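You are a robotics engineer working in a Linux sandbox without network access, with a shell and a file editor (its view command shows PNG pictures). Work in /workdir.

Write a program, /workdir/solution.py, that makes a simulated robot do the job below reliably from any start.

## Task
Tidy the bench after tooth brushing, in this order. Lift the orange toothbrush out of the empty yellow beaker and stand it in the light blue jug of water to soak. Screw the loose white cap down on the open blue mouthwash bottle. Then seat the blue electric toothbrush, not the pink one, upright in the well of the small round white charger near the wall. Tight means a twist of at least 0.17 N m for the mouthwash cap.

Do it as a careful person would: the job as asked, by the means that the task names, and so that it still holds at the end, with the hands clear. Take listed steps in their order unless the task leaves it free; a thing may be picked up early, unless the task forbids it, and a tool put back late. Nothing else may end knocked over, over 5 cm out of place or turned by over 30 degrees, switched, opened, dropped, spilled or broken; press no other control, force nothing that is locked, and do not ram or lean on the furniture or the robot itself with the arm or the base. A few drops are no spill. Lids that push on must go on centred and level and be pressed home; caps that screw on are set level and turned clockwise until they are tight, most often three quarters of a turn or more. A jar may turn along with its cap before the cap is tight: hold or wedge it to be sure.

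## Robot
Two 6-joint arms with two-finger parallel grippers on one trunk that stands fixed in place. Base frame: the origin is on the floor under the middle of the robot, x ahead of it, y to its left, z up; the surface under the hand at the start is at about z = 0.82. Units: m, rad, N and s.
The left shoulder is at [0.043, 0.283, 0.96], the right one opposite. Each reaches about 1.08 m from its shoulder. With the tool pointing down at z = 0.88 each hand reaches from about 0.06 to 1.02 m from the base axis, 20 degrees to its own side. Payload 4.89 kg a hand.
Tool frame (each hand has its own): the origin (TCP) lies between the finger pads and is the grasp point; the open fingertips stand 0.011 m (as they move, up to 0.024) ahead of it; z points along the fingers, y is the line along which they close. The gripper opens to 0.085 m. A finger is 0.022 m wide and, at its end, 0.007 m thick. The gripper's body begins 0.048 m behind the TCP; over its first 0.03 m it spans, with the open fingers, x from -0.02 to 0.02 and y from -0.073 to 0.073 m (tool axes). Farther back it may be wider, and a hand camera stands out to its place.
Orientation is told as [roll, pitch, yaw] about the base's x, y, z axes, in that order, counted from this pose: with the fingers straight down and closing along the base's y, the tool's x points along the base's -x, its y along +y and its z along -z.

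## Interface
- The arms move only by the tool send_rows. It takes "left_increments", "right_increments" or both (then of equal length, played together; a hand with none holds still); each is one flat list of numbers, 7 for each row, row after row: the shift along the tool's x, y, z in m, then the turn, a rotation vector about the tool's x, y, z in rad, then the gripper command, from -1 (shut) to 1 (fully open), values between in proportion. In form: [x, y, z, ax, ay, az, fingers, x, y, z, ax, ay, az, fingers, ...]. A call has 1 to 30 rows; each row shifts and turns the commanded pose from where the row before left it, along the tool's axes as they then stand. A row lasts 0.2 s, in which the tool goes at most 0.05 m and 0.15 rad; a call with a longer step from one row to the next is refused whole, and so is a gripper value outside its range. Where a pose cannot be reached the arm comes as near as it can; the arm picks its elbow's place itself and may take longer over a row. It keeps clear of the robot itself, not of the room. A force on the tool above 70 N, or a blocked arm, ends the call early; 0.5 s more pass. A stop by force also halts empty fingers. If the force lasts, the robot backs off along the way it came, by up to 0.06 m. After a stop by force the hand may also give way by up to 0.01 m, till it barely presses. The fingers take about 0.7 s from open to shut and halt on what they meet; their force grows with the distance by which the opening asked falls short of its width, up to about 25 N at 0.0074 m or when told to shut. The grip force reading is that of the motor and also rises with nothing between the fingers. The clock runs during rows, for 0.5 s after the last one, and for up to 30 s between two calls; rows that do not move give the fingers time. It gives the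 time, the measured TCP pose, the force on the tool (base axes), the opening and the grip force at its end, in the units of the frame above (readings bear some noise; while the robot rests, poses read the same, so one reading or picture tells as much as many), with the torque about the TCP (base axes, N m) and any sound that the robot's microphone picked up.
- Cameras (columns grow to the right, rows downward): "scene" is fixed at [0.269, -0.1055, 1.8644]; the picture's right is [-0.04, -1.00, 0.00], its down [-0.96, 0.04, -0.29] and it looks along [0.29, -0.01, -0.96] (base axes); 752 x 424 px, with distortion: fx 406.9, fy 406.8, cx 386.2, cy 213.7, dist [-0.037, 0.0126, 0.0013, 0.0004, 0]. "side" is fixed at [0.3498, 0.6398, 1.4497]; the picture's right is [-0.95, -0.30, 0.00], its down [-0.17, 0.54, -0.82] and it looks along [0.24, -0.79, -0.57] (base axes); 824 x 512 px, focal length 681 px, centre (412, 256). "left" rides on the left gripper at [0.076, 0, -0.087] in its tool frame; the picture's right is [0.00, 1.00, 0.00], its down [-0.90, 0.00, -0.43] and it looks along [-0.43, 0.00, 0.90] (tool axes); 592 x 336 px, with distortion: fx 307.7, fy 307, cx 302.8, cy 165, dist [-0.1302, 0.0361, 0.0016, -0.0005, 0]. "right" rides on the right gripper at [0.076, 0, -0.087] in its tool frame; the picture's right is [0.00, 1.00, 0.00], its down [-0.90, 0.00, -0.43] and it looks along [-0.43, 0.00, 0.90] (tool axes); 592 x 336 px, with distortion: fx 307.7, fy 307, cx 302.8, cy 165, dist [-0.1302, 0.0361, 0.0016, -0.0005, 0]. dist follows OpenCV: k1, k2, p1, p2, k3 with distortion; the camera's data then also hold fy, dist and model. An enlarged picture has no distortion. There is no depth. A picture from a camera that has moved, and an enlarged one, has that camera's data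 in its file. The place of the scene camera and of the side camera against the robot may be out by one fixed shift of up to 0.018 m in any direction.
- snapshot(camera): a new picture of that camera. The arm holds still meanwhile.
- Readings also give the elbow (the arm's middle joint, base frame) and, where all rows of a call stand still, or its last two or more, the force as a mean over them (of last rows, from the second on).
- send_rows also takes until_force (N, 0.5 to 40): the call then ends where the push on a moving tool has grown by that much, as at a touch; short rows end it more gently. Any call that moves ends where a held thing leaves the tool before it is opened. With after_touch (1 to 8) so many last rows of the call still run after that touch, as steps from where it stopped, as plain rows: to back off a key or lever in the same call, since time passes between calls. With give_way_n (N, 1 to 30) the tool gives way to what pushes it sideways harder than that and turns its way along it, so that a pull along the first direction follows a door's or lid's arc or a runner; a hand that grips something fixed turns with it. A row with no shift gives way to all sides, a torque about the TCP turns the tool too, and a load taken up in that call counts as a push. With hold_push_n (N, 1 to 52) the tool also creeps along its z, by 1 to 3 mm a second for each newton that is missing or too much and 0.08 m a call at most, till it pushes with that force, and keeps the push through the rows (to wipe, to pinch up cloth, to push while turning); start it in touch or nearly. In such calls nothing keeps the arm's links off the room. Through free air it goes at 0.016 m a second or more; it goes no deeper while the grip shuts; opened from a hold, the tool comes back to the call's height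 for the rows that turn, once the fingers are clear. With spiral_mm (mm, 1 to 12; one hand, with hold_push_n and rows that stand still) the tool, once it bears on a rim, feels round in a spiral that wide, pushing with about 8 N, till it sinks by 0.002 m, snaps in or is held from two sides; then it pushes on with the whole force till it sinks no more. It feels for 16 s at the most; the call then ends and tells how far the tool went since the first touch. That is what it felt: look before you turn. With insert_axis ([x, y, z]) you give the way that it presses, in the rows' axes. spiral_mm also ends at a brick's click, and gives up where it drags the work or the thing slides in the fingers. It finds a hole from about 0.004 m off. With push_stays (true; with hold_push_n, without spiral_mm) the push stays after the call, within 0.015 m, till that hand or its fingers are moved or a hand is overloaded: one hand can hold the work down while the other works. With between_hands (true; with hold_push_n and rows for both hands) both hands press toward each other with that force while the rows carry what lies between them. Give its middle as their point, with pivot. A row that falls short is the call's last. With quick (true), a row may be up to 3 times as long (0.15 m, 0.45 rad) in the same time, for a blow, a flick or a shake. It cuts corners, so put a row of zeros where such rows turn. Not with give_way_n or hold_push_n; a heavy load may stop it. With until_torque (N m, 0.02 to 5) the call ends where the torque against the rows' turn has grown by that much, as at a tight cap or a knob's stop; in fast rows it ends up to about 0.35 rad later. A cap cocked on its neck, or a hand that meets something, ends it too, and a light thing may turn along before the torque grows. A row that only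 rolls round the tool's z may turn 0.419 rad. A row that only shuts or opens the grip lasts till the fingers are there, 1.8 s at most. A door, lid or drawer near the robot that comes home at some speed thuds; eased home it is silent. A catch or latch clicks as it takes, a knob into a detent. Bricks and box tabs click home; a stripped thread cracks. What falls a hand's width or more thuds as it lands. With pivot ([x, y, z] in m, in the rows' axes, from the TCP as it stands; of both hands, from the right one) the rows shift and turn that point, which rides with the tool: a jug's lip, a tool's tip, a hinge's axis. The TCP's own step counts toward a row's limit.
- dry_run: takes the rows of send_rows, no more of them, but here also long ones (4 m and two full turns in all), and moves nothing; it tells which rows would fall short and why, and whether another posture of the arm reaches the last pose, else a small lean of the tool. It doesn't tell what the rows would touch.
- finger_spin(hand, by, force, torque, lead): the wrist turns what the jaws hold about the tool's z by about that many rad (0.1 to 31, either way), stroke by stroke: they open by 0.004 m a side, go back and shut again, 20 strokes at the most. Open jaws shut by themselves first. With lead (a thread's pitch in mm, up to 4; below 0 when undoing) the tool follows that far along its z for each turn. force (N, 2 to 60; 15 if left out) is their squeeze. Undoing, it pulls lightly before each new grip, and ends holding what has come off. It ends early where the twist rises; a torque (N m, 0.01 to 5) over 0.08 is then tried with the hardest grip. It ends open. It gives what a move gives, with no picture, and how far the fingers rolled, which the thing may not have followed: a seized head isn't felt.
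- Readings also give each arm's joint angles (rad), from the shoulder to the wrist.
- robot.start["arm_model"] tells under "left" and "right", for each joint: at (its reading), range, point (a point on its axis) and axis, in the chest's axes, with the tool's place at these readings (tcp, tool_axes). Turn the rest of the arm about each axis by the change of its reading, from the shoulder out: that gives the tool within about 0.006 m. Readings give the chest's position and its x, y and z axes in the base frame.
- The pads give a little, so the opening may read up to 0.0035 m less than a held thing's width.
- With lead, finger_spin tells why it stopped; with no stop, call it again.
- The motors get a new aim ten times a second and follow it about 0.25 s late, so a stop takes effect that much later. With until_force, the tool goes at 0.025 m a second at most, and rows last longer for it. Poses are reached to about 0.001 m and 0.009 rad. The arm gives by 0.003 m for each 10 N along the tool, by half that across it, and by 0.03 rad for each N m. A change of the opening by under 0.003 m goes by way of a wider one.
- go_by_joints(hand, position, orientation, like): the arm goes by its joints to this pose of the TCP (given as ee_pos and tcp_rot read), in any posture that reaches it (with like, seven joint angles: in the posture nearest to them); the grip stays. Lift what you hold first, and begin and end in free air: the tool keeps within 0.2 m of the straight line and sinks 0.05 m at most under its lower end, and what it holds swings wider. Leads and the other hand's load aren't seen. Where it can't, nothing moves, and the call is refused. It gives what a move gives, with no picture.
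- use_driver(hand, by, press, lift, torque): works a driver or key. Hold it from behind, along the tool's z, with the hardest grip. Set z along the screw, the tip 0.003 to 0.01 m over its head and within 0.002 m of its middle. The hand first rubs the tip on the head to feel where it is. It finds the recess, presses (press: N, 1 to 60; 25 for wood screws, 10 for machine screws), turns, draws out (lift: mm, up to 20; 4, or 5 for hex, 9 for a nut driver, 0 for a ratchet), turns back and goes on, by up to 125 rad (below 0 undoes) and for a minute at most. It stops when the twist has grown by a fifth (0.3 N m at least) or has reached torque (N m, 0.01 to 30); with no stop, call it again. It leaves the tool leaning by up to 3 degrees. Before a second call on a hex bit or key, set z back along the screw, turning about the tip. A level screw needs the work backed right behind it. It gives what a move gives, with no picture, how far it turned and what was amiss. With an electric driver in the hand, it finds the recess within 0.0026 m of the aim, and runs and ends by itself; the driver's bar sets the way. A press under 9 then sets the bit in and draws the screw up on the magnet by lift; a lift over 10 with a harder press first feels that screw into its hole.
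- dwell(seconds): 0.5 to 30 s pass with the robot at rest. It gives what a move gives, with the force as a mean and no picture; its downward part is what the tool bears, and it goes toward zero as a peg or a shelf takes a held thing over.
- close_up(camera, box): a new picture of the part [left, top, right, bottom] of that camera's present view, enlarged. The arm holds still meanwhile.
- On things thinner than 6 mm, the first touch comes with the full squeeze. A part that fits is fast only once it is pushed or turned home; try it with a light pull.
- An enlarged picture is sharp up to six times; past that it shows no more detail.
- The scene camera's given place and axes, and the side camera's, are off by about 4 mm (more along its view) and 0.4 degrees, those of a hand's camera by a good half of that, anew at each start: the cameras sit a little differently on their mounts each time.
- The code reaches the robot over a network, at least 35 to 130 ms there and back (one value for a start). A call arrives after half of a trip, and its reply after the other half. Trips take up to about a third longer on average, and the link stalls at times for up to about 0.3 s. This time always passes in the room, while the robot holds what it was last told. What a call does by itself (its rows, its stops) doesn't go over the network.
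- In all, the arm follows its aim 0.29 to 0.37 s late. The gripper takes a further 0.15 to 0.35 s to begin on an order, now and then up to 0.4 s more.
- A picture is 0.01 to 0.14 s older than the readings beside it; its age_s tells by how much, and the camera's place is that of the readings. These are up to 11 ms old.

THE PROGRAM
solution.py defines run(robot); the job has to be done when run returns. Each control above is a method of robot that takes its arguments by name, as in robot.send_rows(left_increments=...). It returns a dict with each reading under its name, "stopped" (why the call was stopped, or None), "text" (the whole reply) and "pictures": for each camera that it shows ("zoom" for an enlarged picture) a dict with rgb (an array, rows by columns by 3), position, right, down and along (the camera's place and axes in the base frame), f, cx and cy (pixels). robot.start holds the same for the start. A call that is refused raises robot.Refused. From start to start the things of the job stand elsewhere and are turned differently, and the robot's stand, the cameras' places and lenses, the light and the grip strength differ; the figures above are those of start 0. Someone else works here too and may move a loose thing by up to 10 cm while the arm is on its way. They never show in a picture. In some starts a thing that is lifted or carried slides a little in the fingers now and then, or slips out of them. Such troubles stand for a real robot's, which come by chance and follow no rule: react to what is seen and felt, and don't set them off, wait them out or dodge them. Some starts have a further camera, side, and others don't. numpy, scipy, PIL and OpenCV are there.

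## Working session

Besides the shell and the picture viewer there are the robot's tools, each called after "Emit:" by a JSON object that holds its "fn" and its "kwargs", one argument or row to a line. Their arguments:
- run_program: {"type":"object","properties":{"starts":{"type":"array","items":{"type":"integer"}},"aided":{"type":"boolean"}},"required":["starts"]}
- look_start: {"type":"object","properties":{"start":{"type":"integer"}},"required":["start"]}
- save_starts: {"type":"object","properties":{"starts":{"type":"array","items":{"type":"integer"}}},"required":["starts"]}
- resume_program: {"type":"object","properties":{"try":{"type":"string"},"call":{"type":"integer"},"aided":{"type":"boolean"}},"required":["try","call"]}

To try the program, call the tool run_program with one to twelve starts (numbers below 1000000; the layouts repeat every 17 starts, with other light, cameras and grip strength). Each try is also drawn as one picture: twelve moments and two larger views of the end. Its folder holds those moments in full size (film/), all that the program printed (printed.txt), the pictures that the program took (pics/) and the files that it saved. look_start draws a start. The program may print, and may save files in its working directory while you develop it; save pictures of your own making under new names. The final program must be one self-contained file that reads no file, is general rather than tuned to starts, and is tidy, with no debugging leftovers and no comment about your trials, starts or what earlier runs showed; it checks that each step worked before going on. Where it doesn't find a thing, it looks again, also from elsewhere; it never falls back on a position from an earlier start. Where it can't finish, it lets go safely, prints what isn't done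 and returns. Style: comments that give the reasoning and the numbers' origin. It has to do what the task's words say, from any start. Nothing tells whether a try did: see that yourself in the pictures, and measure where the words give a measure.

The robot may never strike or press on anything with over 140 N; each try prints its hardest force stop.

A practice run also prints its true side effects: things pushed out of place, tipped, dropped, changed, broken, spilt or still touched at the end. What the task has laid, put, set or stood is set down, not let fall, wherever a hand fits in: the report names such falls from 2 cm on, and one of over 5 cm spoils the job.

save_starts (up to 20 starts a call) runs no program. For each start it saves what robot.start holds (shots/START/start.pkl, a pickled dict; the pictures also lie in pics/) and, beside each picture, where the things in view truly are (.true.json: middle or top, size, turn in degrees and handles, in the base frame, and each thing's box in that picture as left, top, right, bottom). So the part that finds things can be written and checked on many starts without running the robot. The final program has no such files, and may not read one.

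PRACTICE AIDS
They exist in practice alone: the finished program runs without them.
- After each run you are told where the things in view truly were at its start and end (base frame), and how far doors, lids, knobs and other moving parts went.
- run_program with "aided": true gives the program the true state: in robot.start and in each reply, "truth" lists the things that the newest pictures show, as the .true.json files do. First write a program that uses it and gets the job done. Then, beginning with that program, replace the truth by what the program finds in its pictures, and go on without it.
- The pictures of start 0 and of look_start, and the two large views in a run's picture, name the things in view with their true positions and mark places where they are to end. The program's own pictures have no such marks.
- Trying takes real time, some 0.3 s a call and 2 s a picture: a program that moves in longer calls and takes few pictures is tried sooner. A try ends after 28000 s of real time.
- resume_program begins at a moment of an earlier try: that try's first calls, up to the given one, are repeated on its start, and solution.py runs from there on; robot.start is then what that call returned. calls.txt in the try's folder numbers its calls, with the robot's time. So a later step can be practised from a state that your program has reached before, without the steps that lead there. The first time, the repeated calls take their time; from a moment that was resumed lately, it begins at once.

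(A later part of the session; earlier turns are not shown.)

```bash
cd /workdir && wc -l dev/*.py tools/*.py && cat runs/009_start9/printed.txt | head -80 && cat runs/009_start9/calls.txt | tail -30
```

```text
  111 dev/core.py
   18 dev/dbg.py
   68 dev/kin.py
  467 dev/p1_motion.py
   48 dev/p1b_things.py
  357 dev/p2_vision.py
  199 dev/p3_sight.py
  321 dev/p4_job.py
   29 dev/x1.py
   25 dev/x2.py
   23 dev/x3.py
   56 dev/x4.py
   21 dev/x5.py
    5 tools/build.py
   16 tools/mont.py
   17 tools/off.py
   24 tools/rect.py
   28 tools/scan.py
   12 tools/summ.py
 1845 total
   left travel to [0.35 0.6  1.2 ] [0. 0.] gap 0.093 legs 1 t 0.0
   right travel to [ 0.371 -0.48   1.239] [ 0. -4.] gap 0.091 legs 1 t 3.1
   right travel to [ 0.371 -0.4    1.239] [ 0. -4.] gap 0.09 legs 1 t 6.1
   right travel to [ 0.371 -0.32   1.239] [ 0. -4.] gap 0.093 legs 1 t 7.9
   right travel to [ 0.371 -0.24   1.239] [ 0. -4.] gap 0.093 legs 1 t 9.4
   right travel to [ 0.371 -0.16   1.239] [ 0. -4.] gap 0.093 legs 1 t 11.1
   right travel to [ 0.371 -0.08   1.239] [ 0. -4.] gap 0.093 legs 1 t 12.8
   right travel to [0.371 0.    1.239] [ 0. -4.] gap 0.093 legs 1 t 14.3
   right travel to [0.667 0.    1.254] [0. 8.] gap 0.093 legs 1 t 15.8
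   right travel to [ 0.667 -0.08   1.254] [0. 8.] gap 0.093 legs 1 t 18.5
   right travel to [ 0.667 -0.16   1.254] [0. 8.] gap 0.093 legs 1 t 20.2
   right travel to [ 0.667 -0.24   1.254] [0. 8.] gap 0.093 legs 1 t 21.7
   right travel to [ 0.667 -0.32   1.254] [0. 8.] gap 0.093 legs 1 t 23.2
   right travel to [ 0.667 -0.4    1.254] [0. 8.] gap 0.093 legs 1 t 24.9
   right travel to [ 0.667 -0.48   1.254] [0. 8.] gap 0.093 legs 1 t 26.5
   right travel to [ 0.47  -0.345  1.181] [ 70. -11.] gap 0.093 legs 1 t 28.0
   right travel to [ 0.47  -0.205  1.181] [-70. -11.] gap 0.093 legs 1 t 31.1
   right travel to [ 0.35 -0.6   1.2 ] [0. 0.] gap 0.086 legs 1 t 36.0
   calibrate 1063 [ 2.2  0.8  2.7 -2.5 -0.2 -0.5] 0.08
   left travel to [0.371 0.48  1.239] [ 0. -4.] gap 0.085 legs 1 t 39.3
   left travel to [0.371 0.4   1.239] [ 0. -4.] gap 0.091 legs 1 t 52.6
   left travel to [0.371 0.32  1.239] [ 0. -4.] gap 0.093 legs 1 t 54.1
   left travel to [0.371 0.24  1.239] [ 0. -4.] gap 0.093 legs 1 t 55.8
   left travel to [0.371 0.16  1.239] [ 0. -4.] gap 0.093 legs 1 t 57.5
   left travel to [0.371 0.08  1.239] [ 0. -4.] gap 0.093 legs 1 t 59.0
   left travel to [ 0.371 -0.     1.239] [ 0. -4.] gap 0.093 legs 1 t 60.5
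   left travel to [ 0.667 -0.     1.254] [0. 8.] gap 0.093 legs 1 t 62.1
   left travel to [0.667 0.08  1.254] [0. 8.] gap 0.093 legs 1 t 64.8
   left travel to [0.667 0.16  1.254] [0. 8.] gap 0.093 legs 1 t 66.3
   left travel to [0.667 0.24  1.254] [0. 8.] gap 0.093 legs 1 t 67.9
   left travel to [0.667 0.32  1.254] [0. 8.] gap 0.093 legs 1 t 69.4
   left travel to [0.667 0.4   1.254] [0. 8.] gap 0.093 legs 1 t 70.9
   left travel to [0.667 0.48  1.254] [0. 8.] gap 0.093 legs 1 t 72.5
   left travel to [0.47  0.345 1.181] [-70. -11.] gap 0.093 legs 1 t 74.2
   left travel to [0.47  0.205 1.181] [ 70. -11.] gap 0.093 legs 1 t 77.3
   left travel to [0.35 0.6  1.2 ] [0. 0.] gap 0.086 legs 1 t 82.2
   calibrate 1237 [ 0.1  1.4 -0.1 -2.3 -0.1 -0.3] 0.05
  survey jug [([0.472, -0.497, 0.97], 0.8)] ([0.477, -0.501, 0.824], -43.0, None)
  survey bottle [([0.46, 0.249, 0.928], 0.98), ([0.889, 0.655, 0.928], 0.42), ([0.874, 0.671, 0.928], 0.38)] ([0.46, 0.249, 0.874], 67.0, 0)
  survey cap [([0.469, 0.08, 0.838], 0.92), ([1.037, -0.685, 0.838], 0.62), ([0.911, 0.176, 0.838], 0.57)] ([0.47, 0.08, 0.829], -90.0, 0)
  survey charger [([0.925, 0.175, 0.86], 0.91), ([1.062, -0.386, 0.86], 0.61)] ([0.925, 0.175, 0.834], -90.0, None)
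   rod orange toothbrush 301 [[0.5172, -0.0142, 0.8837], [0.4807, -0.0036, 0.9567]] len 0.082 std [0.0188 0.0122 0.0019] skew 0.005
  survey orange toothbrush [([0.499, -0.009, 0.92], None)] ([0.5, -0.072, 0.918], -90.0, 0)
   rod electric toothbrush 5339 [[0.5319, -0.5525, 0.8744], [0.4437, -0.4576, 1.0211]] len 0.196 std [0.0439 0.0181 0.0108] skew -0.008
  survey electric toothbrush [([0.488, -0.505, 0.948], None)] ([0.77, 0.2, 0.941], -90.0, 0)
  wall 1.0991765181930189
   right travel to [ 0.49  -0.497  1.159] [  0. -22.] gap 0.093 legs 1 t 85.5
     fit jug [ 0.4777 -0.5005  0.0521] on 86 of 89
   right travel to [ 0.465 -0.508  1.16 ] [ 30. -12.] gap 0.093 legs 1 t 117.4
     fit jug [ 0.4772 -0.5007  0.0522] on 83 of 89
  disc jug right [ 0.4779 -0.5005  0.9672] miss 0.15 ([0.477, -0.501, 0.824], -43.0, None)
   right travel to [ 0.43  -0.049  1.094] [30.  9.] gap 0.093 legs 1 t 119.8
   right travel to [0.443 0.047 1.094] [-45.   9.] gap 0.093 legs 1 t 123.7
   right travel to [0.539 0.06  1.094] [-120.    9.] gap 0.093 legs 1 t 127.2
   rod orange toothbrush 1584 [[0.5002, 0.0172, 0.9152], [0.5003, -0.1349, 0.9119]] len 0.152 std [0.0355 0.0058 0.0024] skew 0.054
  rod orange toothbrush [ 0.5003 -0.1648  0.9113] [0.5002 0.0172 0.9152] mid [ 0.5003 -0.0738  0.9133] ([0.5, -0.072, 0.918], -90.0, 0)
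    grip [ 90. -44.] 0.014 stand 0.04
    grip [ 90. -34.] 0.014 stand 0.04
    grip [ 90. -24.] 0.014 stand 0.04
    grip [ 90. -14.] 0.015 stand 0.04
   right travel to [0.5   0.044 0.964] [ 90. -44.] gap 0.036 legs 1 t 130.7
TROUBLE soak_brush the right arm did not arrive: it fell short
   right travel to [ 0.371 -0.48   1.239] [ 0. -4.] gap -1.0 legs None t 136.6
Traceback (most recent call last):
  File "solution.py", line 1402, in run
    step(); print('DONE', step.__name__, job.link.readings['t']); break
    ~~~~^^
  File "solution.py", line 1230, in soak_brush
    self.stand_brush(ORANGE, JUG, 0.146)
    ~~~~~~~~~~~~~~~~^^^^^^^^^^^^^^^^^^^^
  File "solution.py", line 1181, in stand_brush
    arm.travel(backed(grip, 0.06))
    ~~~~~~~~~~^^^^^^^^^^^^^^^^^^^^
  File "solution.py", line 440, in travel
    self.move(*way[1:], **({} if self.load is None else {'step': 0.025, 'swing': 0.09}))
    ~~~~~~~~~^^^^^^^^^^^^^^^^^^^^^^^^^^^^^^^^^^^^^^^^^^^^^^^^^^^^^^^^^^^^^^^^^^^^^^^^^^^
  File "solution.py", line 416, in move
    raise Trouble(f'the {self.name} arm did not arrive: {stopped}')
<run_path>.Trouble: the right arm did not arrive: it fell short

49 64.8 s send_rows
50 64.9 s snapshot
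51 66.3 s send_rows
52 66.4 s snapshot
53 67.9 s send_rows
54 68.0 s snapshot
55 69.4 s send_rows
56 69.5 s snapshot
57 70.9 s send_rows
58 71.0 s snapshot
59 72.5 s send_rows
60 72.6 s snapshot
61 74.2 s send_rows
62 74.3 s snapshot
63 77.3 s send_rows
64 77.4 s snapshot
65 82.2 s send_rows
66 82.3 s snapshot
67 85.5 s send_rows
68 117.4 s send_rows
69 117.5 s close_up
70 119.8 s send_rows
71 119.9 s close_up
72 123.7 s send_rows
73 123.7 s snapshot
74 127.2 s send_rows
75 127.3 s snapshot
76 130.7 s send_rows
77 130.8 s snapshot
78 136.6 s send_rows
```

```bash
cd /workdir && cat dev/p1_motion.py
```

```text
import heapq
import itertools
from typing import NamedTuple

import cv2
import numpy as np
from scipy import ndimage
from scipy.optimize import least_squares
from scipy.spatial.transform import Rotation

# ---------------------------------------------------------------------------
# Geometry. A pose is (x, y, z, yaw, pitch): the fingers always close along a
# level line. Pitch 0 points them down; a positive pitch points them toward the
# heading `yaw` with the camera underneath, a negative one away from it with
# the camera on top.
# ---------------------------------------------------------------------------
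deg = np.radians
UP = np.array([0.0, 0.0, 1.0])
FINGERS_DOWN = np.diag([-1.0, 1.0, -1.0])
BENCH = 0.82                                # height of the bench, from the brief
FULL_OPEN = 0.085
CAMERA_AT = np.array([0.076, 0.0, -0.087])  # hand camera in the tool frame
CAMERA_SQUINT = deg(25.5)                   # its view leans this far toward the fingers


class Trouble(Exception):
    """A step did not go as planned; the message says what was seen or felt."""


def unit(v):
    v = np.asarray(v, float)
    return v / np.linalg.norm(v, axis=-1, keepdims=True)


def turn(axis, angle):
    """Rotation matrix about an axis, or a stack of them for an array of angles."""
    return Rotation.from_rotvec(np.multiply.outer(angle, np.asarray(axis, float))).as_matrix()


def angle_about(axis, a, b):
    """The signed turn about `axis` that takes a to b."""
    def dot(u, v):
        return np.sum(u * v, -1)
    return np.arctan2(dot(np.cross(a, b), axis), dot(a, b) - dot(a, axis) * dot(b, axis))


def wrap(angle):
    return (angle + np.pi) % (2 * np.pi) - np.pi


def heading(angle):
    return np.array([np.cos(angle), np.sin(angle), 0.0])


def bearing(v):
    return np.arctan2(v[1], v[0])


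def apart(a, b):
    """Level distance between two places."""
    return float(np.hypot(a[0] - b[0], a[1] - b[1]))


def make_pose(point, yaw, pitch):
    return np.array([*point, yaw, pitch], float)


def tool_axes(pose):
    pose = np.asarray(pose)
    return turn(UP, pose[..., 3]) @ turn([0, 1, 0], -pose[..., 4]) @ FINGERS_DOWN


def shifted(pose, by):
    return pose + np.array([*by, 0.0, 0.0])


def raised(pose, by):
    return shifted(pose, by * UP)


def backed(pose, by):
    """The pose drawn back along its own fingers."""
    return shifted(pose, -by * tool_axes(pose)[:, 2])


def camera_axes(pose):
    """Columns: the hand picture's right, its down, and the line of sight."""
    return tool_axes(pose) @ turn([0, 1, 0], -CAMERA_SQUINT) @ turn(UP, np.pi / 2)


def view_pose(target, distance, yaw, slant):
    """The hand camera looks at `target`, its view slanted off plumb toward `yaw`."""
    pose = make_pose(target, yaw, slant - CAMERA_SQUINT)
    sight = np.sin(slant) * heading(yaw) - np.cos(slant) * UP
    return shifted(pose, -distance * sight - tool_axes(pose) @ CAMERA_AT)


def dense(way, step, swing):
    """Poses along straight legs through `way`, at most `step` m and `swing` rad apart."""
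    out = [way[0]]
    for a, b in zip(way, way[1:]):
        count = max(np.linalg.norm((b - a)[:3]) / step, np.linalg.norm((b - a)[3:]) / swing)
        out.extend(np.linspace(a, b, int(np.ceil(max(count, 1))) + 1)[1:])
    return np.array(out)


# ---------------------------------------------------------------------------
# Clearance. The robot is a cloud of balls (x, y, z, radius); the things on the
# bench are upright posts (x, y, radius, top).
# ---------------------------------------------------------------------------
def beads(a, b, radius, gap=None):
    count = int(np.linalg.norm(np.subtract(b, a)) / (gap or 0.8 * radius)) + 2
    return np.c_[np.linspace(a, b, count), np.full(count, radius)]


def fingertip(width):
    """How far the tips stand ahead of the TCP: the linkage swings them forward as it shuts."""
    return np.interp(width, [0.03, 0.04, 0.06, 0.085], [0.024, 0.023, 0.019, 0.011])


def hand_balls(width):
    """The hand's outline in the tool frame, as measured in side and front views of it."""
    tip, half = fingertip(width), width / 2
    parts = [beads([0, 0, -0.125], [0, 0, -0.2], 0.042),              # body and flange
             beads([0, -0.022, -0.072], [0, 0.022, -0.072], 0.026),    # palm
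             beads([-0.044, 0, -0.098], [-0.044, 0, -0.106], 0.024),   # cable box
             beads([0.04, 0, -0.12], [0.07, 0, -0.105], 0.008, 0.015),  # camera stalk
             [[0.081, 0, -0.098, 0.021]]]                              # camera
    for side in (1, -1):
        for x in (-0.005, 0.005):
            pad, root = [x, side * (half + 0.006), tip - 0.006], [x, side * (half + 0.007), tip - 0.036]
            joint, knuckle = [x, side * (half + 0.022), tip - 0.05], [x, side * 0.058, tip - 0.092]
            parts += [beads(pad, root, 0.007, 0.011), beads(joint, knuckle, 0.012, 0.015),
                      [[x, side * (half + 0.007), tip - 0.048, 0.012]]]
    return np.vstack(parts)


def place(balls, origins, axes):
    """The balls carried to each of a stack of frames."""
    centres = np.einsum('nij,kj->nki', axes, balls[:, :3]) + origins[:, None]
    return np.concatenate([centres, np.broadcast_to(balls[:, 3:], centres.shape[:2] + (1,))], 2)


def gap_to_posts(balls, posts):
    posts, balls = np.asarray(posts, float), balls[..., None, :]
    side = np.hypot(balls[..., 0] - posts[:, 0], balls[..., 1] - posts[:, 1]) - posts[:, 2]
    top = balls[..., 2] - posts[:, 3]
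    gap = np.where((side > 0) & (top > 0), np.hypot(side, top), np.maximum(side, top))
    return (gap - balls[..., 3]).min((-1, -2))


def gap_to_balls(balls, others):
    a, b = balls[..., :3], others[:, :3]
    squared = np.sum(a * a, -1)[..., None] + np.sum(b * b, -1) - 2 * a @ b.T
    return (np.sqrt(squared.clip(0)) - balls[..., 3:] - others[:, 3]).min((-1, -2))


class Linkage:
    """One arm's kinematics, from the arm_model that the robot gives."""
    JOINTS = [0, 1, 3, 4, 5, 6]             # the third of the seven readings is a dummy

    def __init__(self, model, chest):
        self.home, self.limits = np.array(model['at'])[self.JOINTS], np.array(model['range'])[self.JOINTS]
        self.points = p = np.array(model['point'])[self.JOINTS] + chest
        self.axes = a = unit(np.array(model['axis'])[self.JOINTS])
        self.tcp = np.array(model['tcp']) + chest
        self.tool = Rotation.from_matrix(np.array(model['tool_axes']).T).as_matrix()
        self.wrist = w = p[4] + a[4] * ((p[5] - p[4]) @ a[4])    # where the last two axes cross
        elbow = p[2] + a[1] * ((p[1] - p[2]) @ a[1])

        def beyond(start, end):             # a joint's housing ends past the crossing of the axes
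            return end + 0.018 * unit(end - start)
        self.links = {1: np.vstack([beads(p[1], elbow, 0.062), beads(elbow, p[2], 0.062)]),
                      2: beads(p[2], p[3], 0.046),
                      3: beads(beyond(p[4], p[3]), p[4], 0.046),
                      4: np.vstack([beads(beyond(w, p[4]), w, 0.046), beads(p[5], beyond(p[5], w), 0.046)])}

    def balls(self, joints):
        axes, origins, out = np.tile(np.eye(3), (len(joints), 1, 1)), np.zeros((len(joints), 3)), []
        for i in range(5):
            step = turn(self.axes[i], joints[:, i] - self.home[i])
            origins = origins + np.einsum('nij,nj->ni', axes, self.points[i] - step @ self.points[i])
            axes = axes @ step
            if i in self.links:
                out.append(place(self.links[i], origins, axes))
        return np.concatenate(out, 1)

    def solve(self, poses):
        """Joint angles for the poses in the posture of the start, and which of them are sound."""
        p, a, across = self.points, self.axes, self.axes[1]

        def flat(v, axis):
            return v - np.multiply.outer(v @ axis, axis)
        spin = tool_axes(poses) @ self.tool.T
        # The wrist keeps a fixed offset from the plane of the arm, which gives the first joint.
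        wrist = poses[:, :3] + spin @ (self.wrist - self.tcp) - p[0]
        offset = across @ (self.wrist - p[0]) / np.linalg.norm(flat(wrist, a[0]), axis=1)
        side = np.sign(angle_about(a[0], across, self.wrist - p[0]))
        base = angle_about(a[0], across, wrist) - side * np.arccos(offset.clip(-1, 1))
        undo = turn(a[0], -base)
        wrist, spin = np.einsum('nij,nj->ni', undo, wrist) + p[0], undo @ spin
        # The next three joints are parallel: their sum points the fifth axis square to the tool.
        total = angle_about(across, np.cross(across, a[5]), np.cross(across, spin @ a[5]))
        reach = flat(wrist - turn(across, total) @ (self.wrist - p[4]) - p[1], across)
        upper, fore = flat(p[2] - p[1], across), flat(p[4] - p[2], across)
        bend = angle_about(across, upper, fore)
        cosine = (np.sum(reach ** 2, 1) - upper @ upper - fore @ fore) / (2 * np.sqrt(upper @ upper * (fore @ fore)))
        elbow = np.sign(bend) * np.arccos(cosine.clip(-1, 1)) - bend
        shoulder = angle_about(across, upper + turn(across, elbow) @ fore, reach)
        spin = turn(across, -total) @ spin
        fifth = angle_about(a[4], a[5], spin @ a[5])
        sixth = angle_about(a[5], a[4], turn(a[4], -fifth) @ spin @ a[4])
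        joints = self.home + np.c_[base, shoulder, elbow * np.sign(across @ a[2]),
                                   (total - shoulder - elbow) * np.sign(across @ a[3]), fifth, sixth]
        middle = self.limits.mean(1)
        joints = wrap(joints - middle) + middle
        # Stay off the stops and off the singular postures: wrist over the base,
        # elbow straight, fifth joint straight.
        sound = ((joints > self.limits[:, 0] + 0.12) & (joints < self.limits[:, 1] - 0.12)).all(1)
        sound &= (np.abs(offset) < 0.7) & (cosine < np.cos(0.3)) & (np.abs(np.sin(joints[:, 4])) > 0.25)
        return joints, sound


class Room:
    """What stands where: a map of the bench, and named posts for the things of the job."""
    CELL, CORNER, SHAPE = 0.006, np.array([0.05, -0.84, BENCH]), (195, 281, 70)

    def __init__(self):
        self.posts = {'mast': [(-0.02, 0.0, 0.06, 2.0)]}     # the robot's own camera mast
        self.wall = np.inf
        self.points, self.distance = None, np.ones(self.SHAPE)

    def stand(self, thing, spot):
        self.posts[thing.name] = [(*spot[:2], *post) for post in thing.outline]

    def lay(self, rod, foot, top):
        self.posts[rod.name] = [(x, y, r, z + r) for x, y, z, r in beads(foot, top, rod.radius, 0.02)]

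    def chart(self, points):
        """Map the points that belong to no named post; all that lies under a point counts as solid."""
        posts = [post for group in self.posts.values() for post in group]
        self.points = points = points[gap_to_posts(np.c_[points, np.zeros(len(points))][:, None], posts) > 0.012]
        cells = np.round((points - self.CORNER) / self.CELL).astype(int)
        cells = cells[((cells >= 0) & (cells < self.SHAPE)).all(1)]
        tops = np.full(self.SHAPE[:2], -1)
        np.maximum.at(tops, tuple(cells[:, :2].T), cells[:, 2])
        self.distance = ndimage.distance_transform_edt(np.arange(self.SHAPE[2]) > tops[..., None], self.CELL)

    def gap(self, balls, skip=()):
        cells = np.moveaxis((balls[..., :3] - self.CORNER) / self.CELL, -1, 0)
        gap = (ndimage.map_coordinates(self.distance, cells, order=1, mode='nearest') - balls[..., 3]).min(-1)
        posts = [post for name, group in self.posts.items() if name not in skip for post in group]
        gap = np.minimum(gap, gap_to_posts(balls, posts))
        if 'bench' not in skip:
            # The bench's height is known far better than the places of the things.
            gap = np.minimum(gap, (balls[..., 2] - balls[..., 3]).min(-1) - BENCH + 0.015)
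        # The shelf stands 0.12 m out from the wall, its underside 0.43 m above the bench.
        to_wall = self.wall - balls[..., 0]
        to_shelf = np.hypot((to_wall - 0.12).clip(0), (BENCH + 0.43 - balls[..., 2]).clip(0))
        return np.minimum(gap, (np.minimum(to_wall, to_shelf) - balls[..., 3]).min(-1))


# ---------------------------------------------------------------------------
# Motion
# ---------------------------------------------------------------------------
class Link:
    """The line to the robot, with its newest readings."""

    def __init__(self, robot):
        self.robot, self.readings = robot, robot.start

    def call(self, name, **arguments):
        try:
            reply = getattr(self.robot, name)(**arguments)
        except self.robot.Refused as refusal:
            raise Trouble(f'{name} was refused: {refusal}') from refusal
        if 'left_ee_pos' in reply:
            self.readings = reply
        #DBG
        if reply.get('stopped'): print('   stopped:', reply['stopped'][:150])
        note_truth(reply)
        #END
        return reply


class Arm:
    def __init__(self, name, link, room):
        self.name, self.link, self.room = name, link, room
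        start = link.robot.start
        self.linkage = Linkage(start['arm_model'][name], np.array(start['chest position']))
        self.asked = FULL_OPEN      # the opening last commanded
        self.load = None            # balls of the held thing in the tool frame
        self.other = None
        self.mount = np.zeros(6)    # the camera's shift and turn off its stated place
        self.tint = None            # the bench's colour in this camera
        self.side = 1 if name == 'left' else -1

    def read(self, what):
        return np.array(self.link.readings[f'{self.name}_{what}'], float)

    @property
    def width(self):
        return float(self.read('width'))

    @property
    def axes(self):
        return Rotation.from_euler('xyz', self.read('tcp_rot')).as_matrix() @ FINGERS_DOWN

    @property
    def pose(self):
        yaw = bearing(self.axes[:, 1]) - np.pi / 2
        along = self.axes[:, 2]
        return make_pose(self.read('ee_pos'), wrap(yaw), np.arctan2(along @ heading(yaw), -along[2]))

    def to_tool(self, point):
        return (np.asarray(point) - self.read('ee_pos')) @ self.axes

    def to_base(self, point):
        return self.read('ee_pos') + np.asarray(point) @ self.axes.T

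    # ----- planning -----
    def body(self, poses, width=None):
        """Balls of the arm and hand at each pose, and whether the arm can take it."""
        poses = np.atleast_2d(poses)
        joints, sound = self.linkage.solve(poses)
        hand = place(hand_balls(self.width if width is None else width), poses[:, :3], tool_axes(poses))
        # The hand must also miss the arm's own base and upper arm.
        links = self.linkage.balls(joints)
        sound &= gap_to_posts(hand, [(*self.linkage.points[0, :2], 0.1, self.linkage.points[0, 2] + 0.08)]) > 0
        return np.concatenate([links, hand], 1), joints, sound

    @property
    def balls(self):
        """The arm as it stands, with what it holds."""
        held = [] if self.load is None else place(self.load, self.pose[None, :3], self.axes[None])
        return np.vstack([self.body(self.pose)[0][0], *held])

    def gaps(self, poses, width=None, skip=(), load=None, other=None):
        """Least distance at each pose to the room and to the other arm; -1 where out of reach."""
        poses = np.atleast_2d(poses)
        balls, _, sound = self.body(poses, width)
        gap = self.room.gap(balls, skip)
        if load is not None:
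            carried = place(load, poses[:, :3], tool_axes(poses))
            gap = np.minimum(gap, self.room.gap(carried, (*skip, 'bench')))
        if 'arm' not in skip:
            # The other arm's place is known exactly, and the balls of both are drawn generously.
            gap = np.minimum(gap, gap_to_balls(balls, self.other.balls if other is None else other) + 0.006)
        return np.where(sound, gap, -1.0)

    def way_gaps(self, way, **options):
        poses = dense(way, 0.015, 0.1)
        joints, _ = self.linkage.solve(poses)
        if np.abs(np.diff(joints, axis=0)).max() > 0.8:     # a joint would have to pass its stop
            return np.full(len(poses), -1.0)
        return self.gaps(poses, **options)

    def route(self, start, goal, want=0.03, **options):
        """The lowest way up, across and down that keeps `want` clear, else the clearest one.

        Returns (way, gap). Where an end is itself tighter than `want`, the way need
        not be clearer than that end.
        """
        want = min(want, self.gaps([start, goal], **options).min() - 0.002)
        yaw = start[3] + wrap(goal[3] - start[3])
        best = None, -1.0
        for end_yaw in (yaw, yaw - np.copysign(2 * np.pi, yaw - start[3])):
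            end = make_pose(goal[:3], end_yaw, goal[4])
            top = max(start[2], end[2])
            ways = [[start, end]]
            for height in top + np.array([0.0, 0.03, 0.06, 0.1, 0.15, 0.2, 0.26, 0.32]):
                a, b = raised(start, height - start[2]), raised(end, height - end[2])
                ways.append([start, a, b, end])
                # Turn the hand, or draw it in, half way: at full stretch some turns are out of reach.
                hub = make_pose([0.47, np.clip((a[1] + b[1]) / 2, -0.35, 0.35), height], *(a + b)[3:] / 2)
                ways.append([start, a, hub, b, end])
            for way in ways:
                gap = self.way_gaps(way, **options).min()
                if gap >= want and gap > -1:
                    return way, gap
                if gap > best[1] + 0.002:
                    best = way, gap
        return best

    # ----- moving -----
    def send(self, rows, **options):
        grip = 2 * self.asked / FULL_OPEN - 1
        flat = [float(value) for row in rows for value in (*row, grip)]
        return self.link.call('send_rows', **{f'{self.name}_increments': flat}, **options)

    def follow(self, way, step=0.04, swing=0.13, **options):
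        """Play straight legs from the present pose through `way`; returns why it stopped, if it did."""
        poses = dense([make_pose(self.pose[:3], way[0][3] + wrap(self.pose[3] - way[0][3]), self.pose[4]), *way],
                      step, swing)[1:]
        # 29 rows and a still one, in which the arm settles, make a call. Each call
        # starts from the measured pose, so errors do not add up.
        for first in range(0, len(poses), 29):
            point, axes, rows = self.read('ee_pos'), self.axes, []
            for pose in poses[first:first + 29]:
                new = tool_axes(pose)
                rows.append([*(pose[:3] - point) @ axes, *Rotation.from_matrix(axes.T @ new).as_rotvec()])
                point, axes = pose[:3], new
            stopped = self.send(rows + [np.zeros(6)], **options)['stopped']
            if stopped or self.miss(pose) > 0.008:
                return stopped or 'it fell short'
        return None

    def miss(self, pose):
        """How far the hand is off a pose, a turn counting as it would 0.15 m from the TCP."""
        twist = Rotation.from_matrix(self.axes.T @ tool_axes(pose)).magnitude()
        return max(np.linalg.norm(pose[:3] - self.pose[:3]), 0.15 * twist)

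    def move(self, *way, **options):
        stopped = self.follow(way, **options)
        if stopped:
            raise Trouble(f'the {self.name} arm did not arrive: {stopped}')

    def settle(self, pose, within=0.0008):
        """Long moves land 1 to 2 mm off, short ones 0.5 mm: creep onto the pose."""
        for _ in range(3):
            if self.miss(pose) < within:
                break
            self.move(pose)

    def way_to(self, goal, **options):
        """A clear way from here to the goal, or None. It may begin as tight as the arm now stands."""
        way, gap = self.route(self.pose, goal, load=self.load, **options)
        #DBG
        self.last_gap = gap
        #END
        return way if gap >= min(0.004, self.gaps(self.pose, load=self.load, **options)[0] - 0.002) else None

    def travel(self, goal, **options):
        way = self.way_to(goal, **options)
        #DBG
        print(f'   {self.name} travel to', np.round(goal[:3], 3), np.degrees(goal[3:]).round(), 'gap', round(self.last_gap, 3), 'legs', way and len(way) - 1, 't', self.link.readings['t'])
        #END
        if not way:
            raise Trouble(f'there is no clear way for the {self.name} arm')
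        self.move(*way[1:], **({} if self.load is None else {'step': 0.025, 'swing': 0.09}))

    def travel_to_best(self, poses, scores, **options):
        """Go to the best-scored pose to which there is a clear way; returns its index."""
        for index in np.argsort(-scores)[:12]:
            if np.isfinite(scores[index]) and self.way_to(poses[index], **options):
                self.travel(poses[index], **options)
                return index
        raise Trouble(f'the {self.name} arm has no clear place to go')

    def park(self):
        """High up and out to its own side, clear of the bench and of the other arm's work."""
        self.asked = FULL_OPEN
        pose = make_pose([0.35, 0.6 * self.side, 1.2], 0, 0)
        if self.miss(pose) > 0.01:
            self.travel(pose)

    def set_fingers(self, width):
        self.asked = width
        self.send([np.zeros(6)] * 2)
        return self.width

    def feel_down(self, depth, force):
        """Sink by up to `depth` till the push grows by `force`; says whether it did.

        A stop takes effect 0.3 s late, so rows of 1.2 mm overshoot by under 2 mm.
        """
        return self.follow([raised(self.pose, -depth)], step=0.0012, until_force=force)
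```

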